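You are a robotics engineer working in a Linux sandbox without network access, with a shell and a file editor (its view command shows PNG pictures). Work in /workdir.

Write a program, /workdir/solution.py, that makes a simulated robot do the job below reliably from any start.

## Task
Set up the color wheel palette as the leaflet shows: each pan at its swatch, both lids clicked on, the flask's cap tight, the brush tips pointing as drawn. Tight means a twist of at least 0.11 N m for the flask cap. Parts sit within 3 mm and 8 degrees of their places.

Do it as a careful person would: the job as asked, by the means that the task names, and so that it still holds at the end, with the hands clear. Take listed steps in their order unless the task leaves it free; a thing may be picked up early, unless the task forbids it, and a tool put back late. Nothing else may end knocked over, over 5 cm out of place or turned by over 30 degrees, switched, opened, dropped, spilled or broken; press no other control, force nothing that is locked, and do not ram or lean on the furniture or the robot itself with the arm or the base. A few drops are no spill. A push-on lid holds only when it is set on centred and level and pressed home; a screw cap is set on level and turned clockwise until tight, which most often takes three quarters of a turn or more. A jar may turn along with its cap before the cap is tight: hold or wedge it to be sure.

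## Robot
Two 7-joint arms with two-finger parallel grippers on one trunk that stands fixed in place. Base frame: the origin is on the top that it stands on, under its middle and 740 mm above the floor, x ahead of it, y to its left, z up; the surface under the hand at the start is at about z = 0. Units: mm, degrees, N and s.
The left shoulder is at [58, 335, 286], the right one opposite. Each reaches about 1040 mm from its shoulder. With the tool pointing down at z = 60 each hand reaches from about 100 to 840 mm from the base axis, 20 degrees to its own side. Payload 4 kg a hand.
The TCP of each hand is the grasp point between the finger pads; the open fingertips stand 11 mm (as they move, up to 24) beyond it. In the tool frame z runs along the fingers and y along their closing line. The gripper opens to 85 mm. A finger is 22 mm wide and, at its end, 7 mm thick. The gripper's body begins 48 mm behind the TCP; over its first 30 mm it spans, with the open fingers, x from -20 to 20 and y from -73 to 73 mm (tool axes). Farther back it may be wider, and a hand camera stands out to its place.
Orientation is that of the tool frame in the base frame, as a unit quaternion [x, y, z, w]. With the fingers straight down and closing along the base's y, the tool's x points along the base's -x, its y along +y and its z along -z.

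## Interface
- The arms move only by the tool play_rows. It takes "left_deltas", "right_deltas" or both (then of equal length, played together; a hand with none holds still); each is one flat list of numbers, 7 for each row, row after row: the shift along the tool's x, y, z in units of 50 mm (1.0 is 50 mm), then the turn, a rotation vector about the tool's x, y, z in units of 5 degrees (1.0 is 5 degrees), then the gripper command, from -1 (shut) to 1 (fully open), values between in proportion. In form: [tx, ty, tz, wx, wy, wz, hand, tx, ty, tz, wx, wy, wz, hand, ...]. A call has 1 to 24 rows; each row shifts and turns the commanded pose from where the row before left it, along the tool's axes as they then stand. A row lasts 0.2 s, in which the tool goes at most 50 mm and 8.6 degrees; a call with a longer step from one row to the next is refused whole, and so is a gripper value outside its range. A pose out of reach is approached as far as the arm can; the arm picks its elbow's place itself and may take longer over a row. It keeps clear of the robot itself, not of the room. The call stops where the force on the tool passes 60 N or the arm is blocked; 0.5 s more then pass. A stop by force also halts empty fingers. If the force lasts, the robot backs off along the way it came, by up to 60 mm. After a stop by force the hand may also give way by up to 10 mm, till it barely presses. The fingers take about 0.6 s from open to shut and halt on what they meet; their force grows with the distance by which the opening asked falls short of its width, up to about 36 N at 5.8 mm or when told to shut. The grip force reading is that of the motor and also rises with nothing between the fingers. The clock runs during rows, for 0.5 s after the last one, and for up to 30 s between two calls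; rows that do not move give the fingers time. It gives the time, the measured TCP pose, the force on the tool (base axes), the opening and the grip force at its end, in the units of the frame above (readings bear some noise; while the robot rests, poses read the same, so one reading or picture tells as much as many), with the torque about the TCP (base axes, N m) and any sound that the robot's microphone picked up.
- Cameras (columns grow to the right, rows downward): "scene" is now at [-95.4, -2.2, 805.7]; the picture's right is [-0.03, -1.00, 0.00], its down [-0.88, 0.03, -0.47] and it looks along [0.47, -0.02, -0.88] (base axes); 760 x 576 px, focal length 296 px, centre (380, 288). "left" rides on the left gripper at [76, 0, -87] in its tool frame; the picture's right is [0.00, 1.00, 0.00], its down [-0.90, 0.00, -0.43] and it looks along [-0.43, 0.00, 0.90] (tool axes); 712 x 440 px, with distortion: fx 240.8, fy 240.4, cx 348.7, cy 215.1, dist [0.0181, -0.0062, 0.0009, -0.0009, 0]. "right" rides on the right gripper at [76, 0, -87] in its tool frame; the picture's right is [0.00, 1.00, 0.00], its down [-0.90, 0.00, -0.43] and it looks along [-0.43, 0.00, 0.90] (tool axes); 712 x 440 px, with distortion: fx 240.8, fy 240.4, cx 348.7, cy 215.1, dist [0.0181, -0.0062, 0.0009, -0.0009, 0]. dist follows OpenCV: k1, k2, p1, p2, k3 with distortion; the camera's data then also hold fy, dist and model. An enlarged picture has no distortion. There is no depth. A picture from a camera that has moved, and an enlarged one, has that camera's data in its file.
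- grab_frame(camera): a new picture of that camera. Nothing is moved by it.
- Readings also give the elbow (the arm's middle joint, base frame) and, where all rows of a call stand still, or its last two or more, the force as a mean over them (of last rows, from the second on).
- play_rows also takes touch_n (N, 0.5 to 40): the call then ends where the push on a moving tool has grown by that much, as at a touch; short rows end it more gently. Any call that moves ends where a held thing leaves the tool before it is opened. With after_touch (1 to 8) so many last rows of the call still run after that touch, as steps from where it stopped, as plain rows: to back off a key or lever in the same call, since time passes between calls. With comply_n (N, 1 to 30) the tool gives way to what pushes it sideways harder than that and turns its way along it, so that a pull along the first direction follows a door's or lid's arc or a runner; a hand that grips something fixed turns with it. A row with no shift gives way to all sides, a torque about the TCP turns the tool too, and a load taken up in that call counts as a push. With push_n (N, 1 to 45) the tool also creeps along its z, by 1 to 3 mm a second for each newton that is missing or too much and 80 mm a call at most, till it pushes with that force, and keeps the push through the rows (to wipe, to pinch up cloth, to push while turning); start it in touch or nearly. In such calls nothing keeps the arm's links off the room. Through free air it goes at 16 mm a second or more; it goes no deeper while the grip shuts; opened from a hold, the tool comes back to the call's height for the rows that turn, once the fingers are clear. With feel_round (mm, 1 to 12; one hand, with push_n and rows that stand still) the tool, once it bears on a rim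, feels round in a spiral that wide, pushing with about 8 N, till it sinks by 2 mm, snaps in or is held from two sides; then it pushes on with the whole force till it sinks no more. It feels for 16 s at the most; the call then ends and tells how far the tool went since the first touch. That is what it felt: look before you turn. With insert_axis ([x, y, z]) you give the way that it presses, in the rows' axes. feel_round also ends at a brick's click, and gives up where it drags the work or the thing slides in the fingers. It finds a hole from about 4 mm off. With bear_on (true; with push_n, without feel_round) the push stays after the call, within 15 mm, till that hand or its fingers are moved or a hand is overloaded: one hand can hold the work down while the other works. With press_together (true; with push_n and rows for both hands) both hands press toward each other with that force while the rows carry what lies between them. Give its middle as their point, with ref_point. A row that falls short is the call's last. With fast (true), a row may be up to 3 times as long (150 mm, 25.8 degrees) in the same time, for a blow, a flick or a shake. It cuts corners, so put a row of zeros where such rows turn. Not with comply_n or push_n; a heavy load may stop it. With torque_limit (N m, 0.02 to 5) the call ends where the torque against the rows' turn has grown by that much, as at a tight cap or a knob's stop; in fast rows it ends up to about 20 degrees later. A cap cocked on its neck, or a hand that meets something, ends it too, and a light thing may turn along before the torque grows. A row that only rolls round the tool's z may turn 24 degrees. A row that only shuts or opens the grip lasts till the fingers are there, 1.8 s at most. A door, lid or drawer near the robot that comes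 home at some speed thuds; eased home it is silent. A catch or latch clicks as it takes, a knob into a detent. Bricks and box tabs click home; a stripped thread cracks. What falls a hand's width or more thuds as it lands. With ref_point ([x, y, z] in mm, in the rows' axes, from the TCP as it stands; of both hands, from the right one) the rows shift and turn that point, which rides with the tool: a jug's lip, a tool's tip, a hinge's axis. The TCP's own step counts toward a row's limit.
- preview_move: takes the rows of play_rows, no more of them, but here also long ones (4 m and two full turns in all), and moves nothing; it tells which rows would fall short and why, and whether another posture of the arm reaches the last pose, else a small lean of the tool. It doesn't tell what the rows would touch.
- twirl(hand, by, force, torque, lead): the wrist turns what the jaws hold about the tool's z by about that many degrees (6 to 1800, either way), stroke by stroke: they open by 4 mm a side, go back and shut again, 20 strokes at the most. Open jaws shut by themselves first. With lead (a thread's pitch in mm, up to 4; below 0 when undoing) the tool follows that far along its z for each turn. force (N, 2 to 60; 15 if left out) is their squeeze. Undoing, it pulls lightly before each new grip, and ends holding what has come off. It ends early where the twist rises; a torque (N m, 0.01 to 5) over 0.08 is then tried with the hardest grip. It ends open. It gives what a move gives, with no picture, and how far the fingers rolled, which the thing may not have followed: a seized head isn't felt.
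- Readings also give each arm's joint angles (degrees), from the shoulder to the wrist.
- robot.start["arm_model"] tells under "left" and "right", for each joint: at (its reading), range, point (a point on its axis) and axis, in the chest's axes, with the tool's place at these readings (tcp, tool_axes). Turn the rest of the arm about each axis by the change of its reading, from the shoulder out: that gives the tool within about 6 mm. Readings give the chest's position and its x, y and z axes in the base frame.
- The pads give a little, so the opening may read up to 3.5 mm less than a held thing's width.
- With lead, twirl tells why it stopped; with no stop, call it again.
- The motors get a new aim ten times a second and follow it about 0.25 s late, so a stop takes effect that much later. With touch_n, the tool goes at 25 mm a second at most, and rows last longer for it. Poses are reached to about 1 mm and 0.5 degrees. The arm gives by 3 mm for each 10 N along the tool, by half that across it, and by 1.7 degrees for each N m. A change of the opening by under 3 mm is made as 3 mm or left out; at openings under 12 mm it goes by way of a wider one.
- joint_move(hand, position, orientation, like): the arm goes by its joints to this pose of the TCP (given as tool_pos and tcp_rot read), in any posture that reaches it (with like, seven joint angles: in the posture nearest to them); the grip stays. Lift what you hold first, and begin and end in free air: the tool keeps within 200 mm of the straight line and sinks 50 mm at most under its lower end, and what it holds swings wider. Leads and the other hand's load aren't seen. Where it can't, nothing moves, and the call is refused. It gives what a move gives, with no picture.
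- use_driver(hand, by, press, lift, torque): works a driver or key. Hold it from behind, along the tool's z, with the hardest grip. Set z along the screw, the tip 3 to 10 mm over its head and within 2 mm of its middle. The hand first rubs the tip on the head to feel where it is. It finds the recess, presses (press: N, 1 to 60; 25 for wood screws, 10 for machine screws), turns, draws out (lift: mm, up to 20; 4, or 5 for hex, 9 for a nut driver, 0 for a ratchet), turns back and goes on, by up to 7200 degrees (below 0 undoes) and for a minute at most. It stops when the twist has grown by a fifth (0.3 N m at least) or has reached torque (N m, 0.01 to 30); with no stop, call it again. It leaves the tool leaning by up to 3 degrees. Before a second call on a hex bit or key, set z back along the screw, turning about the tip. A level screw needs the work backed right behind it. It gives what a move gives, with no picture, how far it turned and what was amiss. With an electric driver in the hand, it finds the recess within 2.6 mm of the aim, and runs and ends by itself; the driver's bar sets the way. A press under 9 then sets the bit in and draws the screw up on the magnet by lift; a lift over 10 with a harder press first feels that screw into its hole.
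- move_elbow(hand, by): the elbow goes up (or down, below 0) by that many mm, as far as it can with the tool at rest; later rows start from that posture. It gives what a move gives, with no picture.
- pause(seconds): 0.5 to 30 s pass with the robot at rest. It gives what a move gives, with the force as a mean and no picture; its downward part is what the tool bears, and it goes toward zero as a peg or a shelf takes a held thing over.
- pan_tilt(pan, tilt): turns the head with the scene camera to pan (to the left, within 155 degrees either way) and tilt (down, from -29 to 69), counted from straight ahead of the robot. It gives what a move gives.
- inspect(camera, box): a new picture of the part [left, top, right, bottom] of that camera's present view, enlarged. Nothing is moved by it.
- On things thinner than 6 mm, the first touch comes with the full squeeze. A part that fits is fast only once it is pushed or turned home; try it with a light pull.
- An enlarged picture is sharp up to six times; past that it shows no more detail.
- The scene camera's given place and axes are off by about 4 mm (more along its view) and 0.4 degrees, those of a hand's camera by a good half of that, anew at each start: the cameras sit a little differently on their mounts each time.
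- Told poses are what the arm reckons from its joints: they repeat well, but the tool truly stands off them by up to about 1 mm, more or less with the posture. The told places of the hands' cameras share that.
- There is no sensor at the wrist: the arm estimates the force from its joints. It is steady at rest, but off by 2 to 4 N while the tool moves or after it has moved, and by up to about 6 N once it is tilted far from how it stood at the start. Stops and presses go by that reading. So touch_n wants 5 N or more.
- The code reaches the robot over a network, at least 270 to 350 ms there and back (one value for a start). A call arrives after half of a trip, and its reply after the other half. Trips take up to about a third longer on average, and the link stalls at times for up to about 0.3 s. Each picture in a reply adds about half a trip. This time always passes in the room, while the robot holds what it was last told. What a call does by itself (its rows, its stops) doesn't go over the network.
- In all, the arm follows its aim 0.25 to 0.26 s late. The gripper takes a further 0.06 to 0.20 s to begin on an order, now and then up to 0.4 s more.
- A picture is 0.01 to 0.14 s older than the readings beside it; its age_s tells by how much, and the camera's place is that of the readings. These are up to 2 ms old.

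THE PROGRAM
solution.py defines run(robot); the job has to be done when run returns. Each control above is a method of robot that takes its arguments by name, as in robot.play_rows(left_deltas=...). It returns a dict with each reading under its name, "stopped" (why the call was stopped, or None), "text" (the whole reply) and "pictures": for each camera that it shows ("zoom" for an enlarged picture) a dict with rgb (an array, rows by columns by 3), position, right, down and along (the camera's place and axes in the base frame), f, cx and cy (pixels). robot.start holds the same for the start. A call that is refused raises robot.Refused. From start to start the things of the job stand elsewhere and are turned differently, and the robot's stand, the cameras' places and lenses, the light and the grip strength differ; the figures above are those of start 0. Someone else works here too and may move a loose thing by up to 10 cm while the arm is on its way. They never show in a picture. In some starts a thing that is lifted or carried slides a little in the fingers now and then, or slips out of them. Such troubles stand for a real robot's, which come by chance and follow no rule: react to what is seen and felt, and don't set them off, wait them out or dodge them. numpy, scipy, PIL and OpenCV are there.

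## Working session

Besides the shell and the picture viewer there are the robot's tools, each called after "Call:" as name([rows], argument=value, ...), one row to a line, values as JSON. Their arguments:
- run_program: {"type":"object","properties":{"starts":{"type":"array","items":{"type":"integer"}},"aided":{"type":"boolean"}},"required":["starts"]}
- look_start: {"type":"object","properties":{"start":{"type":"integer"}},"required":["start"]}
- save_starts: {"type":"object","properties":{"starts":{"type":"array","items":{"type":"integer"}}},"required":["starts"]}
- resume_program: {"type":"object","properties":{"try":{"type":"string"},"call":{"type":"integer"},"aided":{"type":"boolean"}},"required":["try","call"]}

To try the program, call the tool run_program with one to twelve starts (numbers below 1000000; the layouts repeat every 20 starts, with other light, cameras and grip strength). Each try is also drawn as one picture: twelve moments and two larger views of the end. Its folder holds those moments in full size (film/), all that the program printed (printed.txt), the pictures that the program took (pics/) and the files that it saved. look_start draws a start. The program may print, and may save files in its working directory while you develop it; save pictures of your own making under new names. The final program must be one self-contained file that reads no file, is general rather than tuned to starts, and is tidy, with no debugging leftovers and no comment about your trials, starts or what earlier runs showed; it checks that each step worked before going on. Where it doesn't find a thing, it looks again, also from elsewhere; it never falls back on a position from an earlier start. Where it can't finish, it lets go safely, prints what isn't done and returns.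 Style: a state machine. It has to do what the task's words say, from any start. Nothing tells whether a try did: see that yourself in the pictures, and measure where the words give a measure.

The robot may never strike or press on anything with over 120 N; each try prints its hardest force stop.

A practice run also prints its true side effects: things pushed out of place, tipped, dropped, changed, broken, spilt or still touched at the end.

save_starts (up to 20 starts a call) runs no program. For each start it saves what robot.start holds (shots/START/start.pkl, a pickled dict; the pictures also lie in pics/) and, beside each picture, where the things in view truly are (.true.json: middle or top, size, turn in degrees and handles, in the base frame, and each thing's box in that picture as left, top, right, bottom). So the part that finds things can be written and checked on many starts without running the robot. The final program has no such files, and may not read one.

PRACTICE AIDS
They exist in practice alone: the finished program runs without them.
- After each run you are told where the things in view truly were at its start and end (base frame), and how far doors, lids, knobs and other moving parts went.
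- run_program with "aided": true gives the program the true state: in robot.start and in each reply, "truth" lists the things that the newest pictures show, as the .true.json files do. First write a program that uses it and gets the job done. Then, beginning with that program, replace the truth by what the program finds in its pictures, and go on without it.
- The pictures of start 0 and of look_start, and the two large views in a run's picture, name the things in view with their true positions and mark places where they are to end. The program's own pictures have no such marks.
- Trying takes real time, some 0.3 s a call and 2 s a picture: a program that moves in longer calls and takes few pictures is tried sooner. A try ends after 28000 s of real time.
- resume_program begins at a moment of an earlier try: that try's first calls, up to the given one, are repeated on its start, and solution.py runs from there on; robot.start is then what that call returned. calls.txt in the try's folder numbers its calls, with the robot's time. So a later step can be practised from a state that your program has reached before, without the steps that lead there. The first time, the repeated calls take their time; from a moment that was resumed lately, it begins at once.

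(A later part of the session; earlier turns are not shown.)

```bash
cd /workdir; ls; wc -l src/*.py; cat src/00_head.py src/10_shapes.py
```

```text
c1.py
col.pkl
d0.txt
d1.py
d1.txt
d2.py
d3.py
d4.py
dd.py
dv.py
e1.py
e2.py
e3.py
e4.py
e5.py
e6.py
g1.py
g2.py
g3.py
g4.py
k1.py
lib0.py
lib1.py
m1.py
m2.py
m3.py
mk.sh
off0.pkl
p1.py
pics
rec0.pkl
rec1.pkl
runs
shots
solution.py
src
start0
t1.py
tile.py
v
   84 src/00_head.py
  241 src/10_shapes.py
  126 src/15_kit.py
  176 src/17_find.py
   73 src/20_chain.py
  168 src/30_robot.py
  116 src/40_plan.py
  984 total
"""Sets up the color wheel palette as its leaflet shows.

Lengths are in mm, angles in degrees, forces in N. A pose is a 4 x 4 matrix.
A part's frame has its origin in the middle of its foot, z up, x along its length.
"""
import itertools
from dataclasses import dataclass
from enum import Enum, auto

import cv2
import numpy as np
from numpy.linalg import inv, norm
from scipy import ndimage
from scipy.optimize import least_squares, linear_sum_assignment
from scipy.spatial.transform import Rotation

UP = np.array([0.0, 0.0, 1.0])


# ------------------------------------------------------------------ poses

def pose(position=(0, 0, 0), rotation=np.eye(3)):
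    count = np.broadcast_shapes(np.shape(position)[:-1], np.shape(rotation)[:-2])
    matrix = np.tile(np.eye(4), (*count, 1, 1))
    matrix[..., :3, :3], matrix[..., :3, 3] = rotation, position
    return matrix


def turn(vector):
    return Rotation.from_rotvec(vector, degrees=True).as_matrix()


def turn_of(rotation):
    return Rotation.from_matrix(rotation).as_rotvec(degrees=True)


def yawed(angle):
    return turn(np.multiply.outer(angle, UP))


def shifted(frame, shift):
    moved = frame.copy()
    moved[..., :3, 3] += shift
    return moved


def apply(frame, points):
    return np.asarray(points, float) @ np.swapaxes(frame[..., :3, :3], -1, -2) + (
        frame[..., None, :3, 3] if frame.ndim > 2 else frame[:3, 3])


def unit(vectors):
    return vectors / np.maximum(norm(vectors, axis=-1, keepdims=True), 1e-9)


def yaw_of(frame):
    return np.degrees(np.arctan2(frame[..., 1, 0] - frame[..., 0, 1], frame[..., 0, 0] + frame[..., 1, 1]))


def tilt_of(frame):
    return np.degrees(np.arccos(np.clip(frame[2, 2], -1, 1)))


def wrapped(angle, period=360.0):
    return (angle + period / 2) % period - period / 2


def angle_between(first, second):
    cosine = ((first[..., :3, :3] * second[..., :3, :3]).sum((-1, -2)) - 1) / 2
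    return np.degrees(np.arccos(np.clip(cosine, -1, 1)))


def tool_down(yaw, lean=0.0):
    """Fingers down; at yaw 0 the camera is on the robot's side, and a lean raises it."""
    return yawed(yaw) @ turn([0, 180 + lean, 0])


def between(start, end, shares, spin=0.0):
    """Poses on the straight way from start to end, turning about the vertical by about spin."""
    shares = np.asarray(shares, float)[:, None]
    spin += wrapped(yaw_of(end @ inv(start)) - spin)
    rest = turn_of(start[:3, :3].T @ yawed(-spin) @ end[:3, :3])
    return pose(start[:3, 3] + shares * (end[:3, 3] - start[:3, 3]),
                turn(shares * UP * spin) @ start[:3, :3] @ turn(shares * rest))


# ------------------------------------------------------------------ shapes

@dataclass
class Solid:
    """A block with rounded upright corners, standing on the origin of its frame."""
    frame: np.ndarray
    size: tuple
    corner: float = 0.0

    def at(self, frame):
        return Solid(frame @ self.frame, self.size, self.corner)

    def local(self, points):
        return apply(inv(self.frame), points) - UP * self.size[2] / 2

    def distance(self, points):
        beyond = np.abs(self.local(points)) - np.array(self.size) / 2
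        across = norm(np.maximum(beyond[..., :2] + self.corner, 0), axis=-1) - self.corner
        return np.maximum(across, beyond[..., 2])

    def hides(self, eye, points):
        start, half = self.local(eye), np.array(self.size) / 2 + 0.4
        way = self.local(points) - start + 1e-9
        first, second = (-half - start) / way, (half - start) / way
        enters, leaves = np.minimum(first, second).max(-1), np.maximum(first, second).min(-1)
        return (enters < leaves) & (enters > 0) & (enters < 1)

    def skin(self, spacing):
        """Points all over its surface."""
        lines = [np.linspace(-side / 2, side / 2, int(side / spacing) + 2) for side in self.size]
        points = np.array(list(itertools.product(*lines)))
        points = points[(np.abs(points) >= np.array(self.size) / 2).any(1)]
        core = np.array(self.size[:2]) / 2 - self.corner
        inner = np.clip(points[:, :2], -core, core)
        rest = points[:, :2] - inner
        points[:, :2] = inner + unit(rest) * np.abs(rest).max(1, keepdims=True)
        return apply(self.frame, points + UP * self.size[2] / 2)


def block(xs, ys, zs, corner=0.0):
    size = tuple(abs(high - low) for low, high in (xs, ys, zs))
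    return Solid(pose([np.mean(xs), np.mean(ys), min(zs)]), size, corner)


def post(x, y, radius, zs):
    return block((x - radius, x + radius), (y - radius, y + radius), zs, radius)


# An edge shows while the cosine between its outward way and the way to the eye lies in its window.
ALWAYS, NEAR, FAR, CONTOUR = (-1, 1), (0.15, 1), (-1, -0.02), (-0.131, 0.131)
# Outward across an edge the picture gets whiter, gets darker, or changes in any way.
WHITER, DARKER, ANY = 1, -1, 0
EDGE = np.dtype([("point", float, 3), ("along", float, 3), ("out", float, 3),
                 ("change", float), ("window", float, 2)])


def edges(points, along, out, change, window=ALWAYS):
    made = np.zeros(len(points), EDGE)
    made["point"], made["along"], made["out"] = points, along, out
    made["change"], made["window"] = change, window
    return made


def moved(model, frame):
    made = model.copy()
    made["point"] = apply(frame, model["point"])
    made["along"], made["out"] = (model[name] @ frame[:3, :3].T for name in ("along", "out"))
    return made


def spokes(angles):
    angles = np.radians(angles)
    return np.column_stack([np.cos(angles), np.sin(angles), 0 * angles])


def circle(radius, z, *look, angles=range(0, 360, 9)):
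    out = spokes(angles)
    return edges(out * radius + UP * z, np.cross(UP, out), out, *look)


def rectangle(half_x, half_y, z, *look, corner=2.0, spacing=2.5):
    sides = []
    for out, (away, half) in zip(spokes([0, 90, 180, 270]), [(half_x, half_y), (half_y, half_x)] * 2):
        along = np.cross(UP, out)
        steps = np.linspace(corner - half, half - corner, int(2 * half / spacing))
        sides.append(edges(out * away + steps[:, None] * along + UP * z, along, out, *look))
    return np.concatenate(sides)


def barrel(radius, zs, angles=range(0, 360, 15)):
    """The lines in which an upright cylinder ends for the eye."""
    out = spokes(angles)
    return np.concatenate([edges(out * radius + UP * z, UP, out, ANY, CONTOUR) for z in zs])


# ------------------------------------------------------------------ pictures

class View:
    """A picture without distortion, its camera's pose, and the solids that block its sight."""

    def __init__(self, tiles, mount=np.eye(4), blinds=()):
        first = tiles[0]
        axes = Rotation.from_matrix(np.transpose([first["right"], first["down"], first["along"]]))
        self.told = pose(first["position"], axes.as_matrix())
        self.frame, self.blinds, self.focal = self.told @ mount, list(blinds), first["f"]
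        spans = np.array([(np.array([[0, 0], tile["rgb"].shape[1::-1]]) - (tile["cx"], tile["cy"]))
                          * self.focal / tile["f"] for tile in tiles])
        self.centre = -spans[:, 0].min(0) - 0.5
        self.size = np.round(spans[:, 1].max(0) - spans[:, 0].min(0)).astype(int)
        self.rgb = np.zeros((self.size[1], self.size[0], 3), np.uint8)
        for tile in tiles:
            scale = self.focal / tile["f"]
            offset = self.centre - scale * (np.array([tile["cx"], tile["cy"]]) - 0.5)
            cv2.warpAffine(np.ascontiguousarray(tile["rgb"]), np.column_stack([np.eye(2) * scale, offset]),
                           self.size.tolist(), self.rgb, borderMode=cv2.BORDER_TRANSPARENT)

    @property
    def eye(self):
        return self.frame[:3, 3]

    def project(self, points):
        local = (points - self.eye) @ self.frame[:3, :3]
        return local[..., :2] / np.maximum(local[..., 2:], 1) * self.focal + self.centre

    def onto(self, pixels, z):
        """Where the pixels' rays meet the level z."""
        flat = (np.asarray(pixels) - self.centre) / self.focal
        rays = np.concatenate([flat, np.ones_like(flat[..., :1])], -1) @ self.frame[:3, :3].T
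        return self.eye + rays * (z - self.eye[2]) / np.minimum(rays[..., 2:], -0.1)

    def grain(self, points):
        """The size of a pixel at the points."""
        return (points - self.eye) @ self.frame[:3, 2] / self.focal

    def sees(self, points, blinds=()):
        pixels = self.project(points)
        seen = ((pixels > 6) & (pixels < self.size - 7)).all(-1)
        for solid in [*self.blinds, *blinds]:
            seen &= ~solid.hides(self.eye, points)
        return seen

    def colours(self, points):
        pixels = self.project(points).reshape(-1, 2).astype(np.float32)
        padded = np.resize(pixels, (len(pixels) // 1024 + 1, 1024, 2))
        found = cv2.remap(self.rgb, padded, None, cv2.INTER_LINEAR, borderMode=cv2.BORDER_REPLICATE)
        return found.reshape(-1, 3)[:len(pixels)].reshape(points.shape).astype(np.float32)

    def visible(self, model, frames, blinds=()):
        """The edges' points and ways along and across, as the eye sees them, and which show."""
        points = apply(frames, model["point"])
        along, out = (model[name] @ np.swapaxes(frames[..., :3, :3], -1, -2) for name in ("along", "out"))
        across = unit(np.cross(self.eye - points, along))
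        facing = (np.cross(along, across) * out).sum(-1)
        shown = (facing >= model["window"][:, 0]) & (facing <= model["window"][:, 1])
        shown[shown] = self.sees(points[shown], blinds)
        return points, along, across * np.sign((across * out).sum(-1, keepdims=True)), shown

    def find_edges(self, points, along, across, change, reach):
        """How far across each edge the picture has it, and how clearly (0 to 1)."""
        step = max(0.5 * np.median(self.grain(points)), reach / 14)
        offsets = step * np.arange(-int(reach / step) - 4, int(reach / step) + 5)
        profile = self.colours(points[:, None, None] + offsets[:, None, None] * across[:, None, None]
                               + np.linspace(-0.8, 0.8, 5)[:, None] * along[:, None, None]).mean(2)
        slope = 4 * ndimage.gaussian_filter1d(with_whiteness(profile), 1.3, axis=1, order=1)
        clarity = np.tanh(contrast(slope, change[:, None]) / 80)
        peaks = (clarity[:, 1:-1] > clarity[:, :-2]) & (clarity[:, 1:-1] >= clarity[:, 2:])
        nearness = np.exp(-0.7 * (offsets[1:-1] / (reach + step)) ** 2) * (abs(offsets[1:-1]) < reach + step)
        best = np.argmax(peaks * np.sqrt(np.maximum(clarity[:, 1:-1], 0)) * nearness, axis=1)
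        before, peak, after = (np.arctanh(0.999 * clarity[np.arange(len(best)), best + k]) for k in range(3))
        fine = np.clip(0.5 * (before - after) / np.minimum(before - 2 * peak + after, -1e-6), -1, 1)
        return offsets[best + 1] + step * fine, np.clip(8 * peak - 0.3, 0, 1) * (best > 0)


def with_whiteness(colours):
    return np.concatenate([colours, colours.min(-1, keepdims=True)], -1)


def contrast(step, change):
    """How much of a step in red, green, blue and whiteness is of the wanted sort."""
    return np.where(change == ANY, norm(step[..., :3], axis=-1) / 1.5, change * step[..., 3])


def nudged(frame, step, pivot):
    """The frame shifted by step[:3] and turned about the pivot by step[3:]."""
    rotation = turn(step[..., 3:])
    return pose(rotation @ (frame[:3, 3] - pivot) + pivot + step[..., :3], rotation @ frame[:3, :3])


def equations(view, model, frame, reach, blinds=()):
    """For each edge that shows: its place, the way across, its miss, its weight, and if it agrees."""
    points, along, across, shown = view.visible(model, frame, blinds)
    points, along, across = points[shown], along[shown], across[shown]
    if not shown.any():
        return points, across, *np.zeros((3, 0))
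    miss, clarity = view.find_edges(points, along, across, model["change"][shown], reach)
    noise = 0.1 + 0.4 * view.grain(points)
    weight = clarity / (noise ** 2 + 0.1 * reach ** 2) / (1 + (miss / (noise + 0.3 * reach)) ** 2) ** 2
    return points, across, miss, weight, clarity * (np.abs(miss) < 0.15 + 1.5 * noise)


def leverage(points, across, pivot):
    return np.hstack([across, np.radians(np.cross(points - pivot, across))])


def fit(model, views, guess, spread, reach=2.5, axes=np.eye(3), blinds=()):
    """The pose that lays the model's edges on the pictures', and the share of edges that agree.

    spread: how far the guess may be off along and about the given axes.
    """
    frame, total = guess, np.zeros(6)
    basis = np.kron(np.eye(2), axes)
    stiffness = basis @ np.diag(1 / np.square(spread)) @ basis.T
    middle = model["point"].mean(0)
    for span in np.geomspace(reach, 0.5, 7):
        points, across, miss, weight, agree = map(np.concatenate, zip(*(
            equations(view, model, frame, span, blinds) for view in views)))
        if len(points) < 12:
            return guess, 0.0
        pivot = apply(frame, middle)
        effect = leverage(points, across, pivot)
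        weighted = effect.T * weight / 3
        step = np.linalg.solve(weighted @ effect + stiffness, weighted @ miss - stiffness @ total)
        frame, total = nudged(frame, step, pivot), total + step
    return frame, agree.mean()


def best_guess(model, view, guesses, blinds=()):
    """The guess at which the model's edges meet most contrast."""
    points, _, across, shown = view.visible(model, guesses, blinds)
    step = (with_whiteness(view.colours(points + 0.7 * across))
            - with_whiteness(view.colours(points - 0.7 * across)))
    score = (np.tanh(contrast(step, model["change"]) / 40) * shown).sum(1) / (shown.sum(1) + 10)
    return guesses[np.argmax(score)]


def tries(frame, pivot, *spans, axes=np.eye(3)):
    """The frame nudged by every mix of the six spans' steps, along and about the axes."""
    steps = np.array(list(itertools.product(*spans)), float)
    return nudged(frame, steps @ np.kron(np.eye(2), axes.T), pivot)
```

```bash
cd /workdir; cat src/15_kit.py src/17_find.py
```

```text
# ------------------------------------------------------------------ the kit

MAT_TOP, WHEEL_TOP = 6.0, 22.6
LEAFLET_FOOT = 185.0    # how far behind the wheel's middle the leaflets begin
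BOARD = block((-126, 126), (-197, 133), (-16.6, 0), 18)

# Each paint: its swatch's bearing on the wheel, and its colour beside a white of 250.
PAINTS = {"scarlet": (-90, (211, 19, 21)), "orange": (-60, (240, 103, 22)),
          "ochre": (-30, (191, 138, 27)), "lemon": (0, (250, 242, 102)),
          "turquoise": (150, (11, 186, 194)), "ultramarine": (180, (30, 64, 218)),
          "violet": (-150, (137, 44, 190)), "rose": (-120, (241, 107, 188)),
          "black": (30, (24, 24, 25)), "gray": (60, (112, 117, 127)),
          "umber": (90, (94, 40, 19)), "sap green": (120, (70, 176, 32))}


@dataclass(eq=False)
class Kind:
    name: str
    body: Solid
    period: float        # the turn about z after which it looks the same; 0 if round
    model: np.ndarray    # its edges
    patch: tuple         # its plain patch: the height, and the ranges of length and width
    spots: np.ndarray    # where its colour shows
    whites: np.ndarray   # where it is white
    tints: dict          # the colours that it comes in
    hold: float          # the height of the fingertips over its foot in a grip
    sunk: float          # how deep it sits in or over its seat
    yaws: tuple = (0,)   # the turns to try on its patch's direction
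    raised: float = 0.0  # how high it mostly lies over the ground


def grid(xs, ys, zs):
    return np.array(list(itertools.product(xs, ys, zs)), float)


def brush_edges():
    lying = pose([0, 0, 5], turn([0, 90, 0]))
    top = spokes(range(130, 231, 10))
    ends = [edges(top * radius + UP * x, np.cross(UP, top), UP * np.sign(x), ANY)
            for radius, x in ((4.6, 50.8), (1.2, -60.3))]
    return moved(np.concatenate([barrel(5, range(-52, 49, 6)), barrel(3.2, range(56, 79, 4)), *ends]), lying)


def flask_edges():
    corner = moved(barrel(4.5, range(5, 38, 4), range(0, 91, 15)), pose([14.5, 14.5, 0]))
    return np.concatenate([
        circle(6.4, 53, WHITER, angles=range(0, 360, 15)), circle(9.6, 52.4, ANY, FAR),
        rectangle(18.9, 18.9, 39, ANY, (-0.55, -0.02), corner=5),
        rectangle(17, 17, 42, ANY, (-1, -0.55), corner=5), rectangle(19, 19, 1, ANY, NEAR, corner=5),
        *(moved(corner, pose(rotation=yawed(angle))) for angle in range(0, 360, 90))])


NOWHERE = np.zeros((0, 3))
PAN = Kind("pan", block((-16, 16), (-10, 10), (0, 11), 1), 180,
           np.concatenate([rectangle(14.95, 8.95, 11, WHITER), rectangle(16, 10, 11, DARKER),
                           rectangle(16, 10, 0, ANY, NEAR)]),
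           (11, (17, 40), (9, 25)), grid(range(-12, 13, 4), range(-6, 7, 4), [11]),
           rectangle(15.5, 9.5, 11, ANY)["point"],
           {f"{name} pan": colour for name, (_, colour) in PAINTS.items()}, 4.3, 4.8, (-4, 0, 4))
CUP = Kind("cup", post(0, 0, 18, (0, 24)), 0,
           np.concatenate([circle(14.9, 24, WHITER), circle(18, 23, ANY, FAR), circle(18, 1, ANY, NEAR),
                           circle(17.05, 24, DARKER, NEAR), barrel(18, range(4, 21, 4))]),
           (24, (25, 36), (21, 34)), grid(range(-8, 9, 4), range(-8, 9, 4), [24]),
           circle(16, 24, ANY)["point"], {"cup": (120, 118, 115)}, 14.0, 5.1)
LID = Kind("lid", post(0, 0, 21, (0, 11)), 0,
           np.concatenate([circle(21.1, 10, ANY, FAR), circle(21, 0, ANY, NEAR),
                           circle(20.1, 11, ANY, NEAR), barrel(21.1, (3, 6))]),
           (9, (35, 58), (33, 50)), grid(range(-12, 13, 6), range(-12, 13, 6), [11]),
           NOWHERE, {"lid": (35, 90, 190)}, 2.5, 3.0)
FLASK = Kind("flask", block((-19, 19), (-19, 19), (0, 53), 4.5), 90, flask_edges(),
             (53, (9, 16), (7, 15)), grid((-3, 0, 3), (-3, 0, 3), [53]),
             NOWHERE, {"flask": (55, 88, 95)}, 27.0, 8.0, range(-44, 45, 4))
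CAP = Kind("cap", post(0, 0, 14, (0, 13.5)), 0,
           np.concatenate([circle(13.8, 12.7, ANY, FAR), circle(13.9, 0.3, ANY, NEAR),
                           circle(12.9, 13.5, ANY, NEAR), barrel(14, (3, 6, 9))]),
           (11, (21, 44), (20, 36)), grid(range(-8, 9, 4), range(-8, 9, 4), [13.5]),
           NOWHERE, {"cap": (56, 55, 56)}, 4.0, 2.0)
BRUSH = Kind("brush", block((-61, 102), (-5, 5), (0, 10), 1), 360, brush_edges(),
             (5, (92, 128), (6, 16)), grid(range(-45, 46, 6), (-3, 3), [8]),
             NOWHERE, {"red brush": (170, 22, 20), "green brush": (35, 115, 50)}, -4.0, 6.0,
             (-1, 0, 1, 179, 180, 181), 10.0)
KINDS = (PAN, CUP, LID, FLASK, CAP, BRUSH)


@dataclass(eq=False)
class Step:
    """One part of the leaflet: its seat in the wheel's frame, or on the part of an earlier step."""
    name: str
    kind: Kind
    tint: str
    seat: np.ndarray
    under: "Step" = None
    placed: np.ndarray = None
    fast: bool = False
    setbacks: int = 0
    lost: bool = False


def leaflet():
    steps = [Step(f"{name} pan", PAN, f"{name} pan", pose(rotation=yawed(bearing)) @ pose([88.4, 0, 0]))
             for name, (bearing, _) in PAINTS.items()]
    cups = [Step(f"{side} cup", CUP, "cup", pose([0, y, 0])) for side, y in (("left", 46.4), ("right", -46.4))]
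    lids = [Step(f"{cup.name}'s lid", LID, "lid", pose([0, 0, 21]), cup) for cup in cups]
    flask = Step("flask", FLASK, "flask", pose())
    return [*steps, *cups, *lids, flask, Step("flask's cap", CAP, "cap", pose([0, 0, 51]), flask),
            Step("green brush", BRUSH, "green brush", pose([-30.5, -171.5, 7.4])),
            Step("red brush", BRUSH, "red brush", pose([-30.5, -142.0, 7.4]))]


def wheel_edges():
    """The rims of the wheel's wells, and its swatches."""
    well = np.concatenate([
        moved(np.concatenate([rectangle(16.5, 10.45, 3.7, WHITER, corner=2.5, spacing=5),
                              rectangle(19.07, 13.02, 4.84, DARKER, corner=4, spacing=5)]), pose([88.4, 0, 0])),
        circle(118.8, 0, ANY, angles=range(-7, 8, 2))])
    ring = np.concatenate([circle(18.61, 3.95, WHITER, angles=range(0, 360, 15)),
                           circle(21.61, 5.08, DARKER, angles=range(0, 360, 15))])
    return np.concatenate([
        *(moved(well, pose(rotation=yawed(angle))) for angle in range(0, 360, 30)),
        *(moved(ring, pose([0, y, 0])) for y in (-46.4, 46.4)),
        rectangle(19.58, 19.58, 6.92, WHITER, spacing=4), rectangle(22.71, 22.71, 8.05, DARKER, corner=4, spacing=4)])


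WHEEL = wheel_edges()


# ------------------------------------------------------------------ finding things

@dataclass(eq=False)
class Thing:
    kind: Kind
    frame: np.ndarray
    agreement: float
    unlike: dict    # for each tint of its kind, how unlike it looks
    grain: float    # the size of a pixel on it

    @property
    def solid(self):
        return self.kind.body.at(self.frame)

    @property
    def middle(self):
        return apply(self.frame, UP * self.kind.body.size[2] / 2)

    @property
    def oddness(self):
        return min(self.unlike.values())

    @property
    def merit(self):
        return self.agreement - 0.5 * self.oddness - tilt_of(self.frame) / 300

    def overlaps(self, other):
        return min(self.solid.distance(other.middle), other.solid.distance(self.middle)) < 2


def hue_of(colours):
    """Each colour's hue as a pure colour, and how much of it there is (0 for gray, up to 1)."""
    low, high = np.min(colours, -1, keepdims=True), np.max(colours, -1, keepdims=True)
    return (colours - low) / (high - low + 1), np.minimum((high - low) / (0.3 * high + 10), 1)[..., 0]


def unlikeness(colours, wanted, white=None):
    """How unlike the colours are to the wanted ones; 0 is alike, 1 quite different."""
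    (hue, strength), (wanted_hue, wanted_strength) = hue_of(colours), hue_of(np.array(wanted))
    if white is None:
        brightest, dimmest = np.max(colours, -1) / 160, np.max(colours, -1) / 330
    else:
        brightest = np.max(colours, -1) / np.maximum(white, 1)
        dimmest = brightest / np.interp(white, (230, 250), (1, 1.35))
    shade = np.max(wanted, -1) / 250
    return norm([np.minimum(strength, wanted_strength) * norm(hue - wanted_hue, axis=-1),
                           0.7 * (strength - wanted_strength),
                           1.5 * (shade - np.clip(shade, dimmest, brightest))], axis=0)


def as_thing(kind, view, frame, agreement=1.0):
    spots, whites = (apply(frame, points) for points in (kind.spots, kind.whites))
    colour = np.median(view.colours(spots), 0)
    white = np.percentile(view.colours(whites).max(1), 70) if len(whites) else None
    return Thing(kind, frame, agreement,
                 {tint: float(unlikeness(colour, wanted, white)) for tint, wanted in kind.tints.items()},
                 float(view.grain(frame[:3, 3])))


def patches(view):
    """Compact patches that stand out all around: their middle's pixel, length, width and yaw."""
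    whiteness = cv2.GaussianBlur(view.rgb.min(2), (0, 0), 0.6)
    redness = cv2.GaussianBlur(view.rgb[..., 0].astype(np.float32) - view.rgb[..., 1], (0, 0), 2)
    roughness = cv2.morphologyEx(cv2.GaussianBlur(view.rgb, (0, 0), 1), cv2.MORPH_GRADIENT, np.ones((3, 3))).max(2)
    masks = itertools.chain((whiteness > level for level in (*range(14, 80, 6), *range(80, 250, 10))),
                            (redness > level for level in (-65, -50, -38, -28, 45, 65, 85, 110)),
                            (roughness > level for level in (5, 8, 13, 22)))
    found = []
    for mask in masks:
        for outline in cv2.findContours(mask.astype(np.uint8), cv2.RETR_LIST, cv2.CHAIN_APPROX_NONE)[0]:
            if not 36 < len(outline) < 2500:
                continue
            flat = view.onto(outline[:, 0], 15)[:, :2].astype(np.float32)
            middle, sides, yaw = cv2.minAreaRect(flat)
            if cv2.contourArea(flat) > 0.66 * sides[0] * sides[1] and min(sides) > 5:
                found.append((view.project(np.array([*middle, 15])), max(sides), min(sides),
                              yaw + 90 * (sides[1] > sides[0])))
    return found


def patches_like(view, found, z, lengths, widths):
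    """One place and yaw for each cluster of patches that have the size when at the level z."""
    clusters = []
    scale = (view.eye[2] - z) / (view.eye[2] - 15)
    for pixel, length, width, yaw in found:
        if lengths[0] < length * scale < lengths[1] and widths[0] < width * scale < widths[1]:
            place = view.onto(pixel, z)
            near = [cluster for cluster in clusters if norm(cluster[0][0] - place) < 3.5]
            if near:
                near[0].append((place, yaw))
            else:
                clusters.append([(place, yaw)])
    return [cluster[len(cluster) // 2] for cluster in sorted(clusters, key=len, reverse=True)]


def find_wheel(view):
    """The wheel's frame from its ring of swatches, or None."""
    bearings = np.array([bearing for bearing, _ in PAINTS.values()])
    colours = np.array([colour for _, colour in PAINTS.values()])
    guesses = np.array([pose(place, yawed(yaw + 90 + flip)) @ pose([-114.4, 0, 0]) @ pose(rotation=yawed(-bearing))
                        for place, yaw in patches_like(view, patches(view), WHEEL_TOP, (28, 44), (5, 13))
                        for flip in (0, 180) for bearing in bearings])
    if not len(guesses):
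        return None
    swatches, gaps = (apply(guesses, 114.4 * spokes(bearings + shift)) for shift in (0, 15))
    unlike = unlikeness(view.colours(swatches), colours, view.colours(gaps).min(-1))
    likeness = (np.maximum(1 - unlike / 0.7, 0) * view.sees(swatches)).sum(1)
    for best in np.argsort(-likeness)[:3]:
        if likeness[best] < 2.5:
            break
        frame = guesses[best]
        frame = best_guess(WHEEL[::5], view, tries(frame, frame[:3, 3], range(-6, 7), range(-6, 7),
                                                   [0], [0], [0], range(-3, 4)))
        frame, agreement = fit(WHEEL, [view], frame, (3, 3, 0.3, 0.05, 0.05, 2), 1.5)
        if agreement > 0.3:
            return frame
    return None


def settle(kind, view, near, scope=1, others=()):
    """The part that lies within scope of the pose near, level or leaning; others are more views of it."""
    few = kind.model[::1 if kind is BRUSH else 1 + len(kind.model) // 110]
    place, steps = apply(near, UP * kind.patch[0]), range(-scope, scope + 1)
    flat = pose(place - UP * kind.patch[0], yawed(yaw_of(near)))
    guesses = tries(flat, place, np.multiply(steps, 2 if kind is BRUSH else 1), steps, [0], [0], [0], kind.yaws,
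                    axes=flat[:3, :3])
    views, axes = [view, *others], flat[:3, :3]
    frame, agreement = fit(kind.model, views, best_guess(few, view, guesses), (3, 3, 5, 0.1, 0.3, 5), 1.5, axes)
    if 0.15 < agreement < 0.95:
        start = shifted(frame, place - apply(frame, UP * kind.patch[0])) if agreement < 0.5 else frame
        pitches, rolls = range(-28, 29, 7), [0] if kind is BRUSH else range(-28, 29, 7)
        guesses = tries(start, apply(start, UP * kind.patch[0]), (-1, 0, 1), (-1, 0, 1), [0], rolls, pitches,
                        (-8, 0, 8) if kind in (PAN, FLASK) else [0], axes=axes)
        level = agreement + 0.05
        for guess in (near, best_guess(few, view, guesses)):
            leaning, better = fit(kind.model, views, guess, (3, 3, 5, 0.1 if kind is BRUSH else 8, 8, 8), 1.5, axes)
            if better > max(level, agreement):
                frame, agreement = leaning, better
    return as_thing(kind, view, frame, agreement)


def find_things(view, wheel):
    """The parts that the view shows on this side of the leaflets."""
    seen, found = patches(view), []
    for kind, level in itertools.product(KINDS, (MAT_TOP / 2, WHEEL_TOP)):
        height, lengths, widths = kind.patch
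        for place, yaw in patches_like(view, seen, level + kind.raised + height, lengths, widths):
            local = apply(inv(wheel), place) * (1, 1, 0)
            if local[0] > LEAFLET_FOOT or (BOARD.distance(local) <= 0) != (level == WHEEL_TOP):
                continue
            rough = as_thing(kind, view, pose(place - UP * height, yawed(yaw)))
            if rough.oddness < 0.55 and not any(other.merit > 0.75 and rough.overlaps(other) for other in found):
                thing = settle(kind, view, rough.frame, 1 if kind in (PAN, FLASK) else 5)
                if thing.merit > (0.62 if level == WHEEL_TOP else 0.54):
                    found.append(thing)
    things = []
    for thing in sorted(found, key=lambda thing: 0.3 * (thing.kind is CAP) - thing.merit):
        if not any(thing.overlaps(other) for other in things):
            things.append(thing)
    return things


def lens_mount(views, wheels):
    """How the camera sits off its told place, from the wheel as several of its views have it."""
    marks = 90 * spokes([0, 90, 180, 270])

    def misses(values):
        mount = pose(values[:3], turn(values[3:6]))
        true = apply(pose([*values[6:8], WHEEL_TOP], yawed(values[8])), marks)
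        seen = [apply(view.told @ mount @ inv(view.frame) @ wheel, marks) for view, wheel in zip(views, wheels)]
        return np.append(seen - true, values[:6] * np.repeat([0.1, 1], 3))

    solved = least_squares(misses, [0, 0, 0, 0, 0, 0, *wheels[0][:2, 3], yaw_of(wheels[0])])
    return pose(solved.x[:3], turn(solved.x[3:6])), np.abs(solved.fun).max()
```

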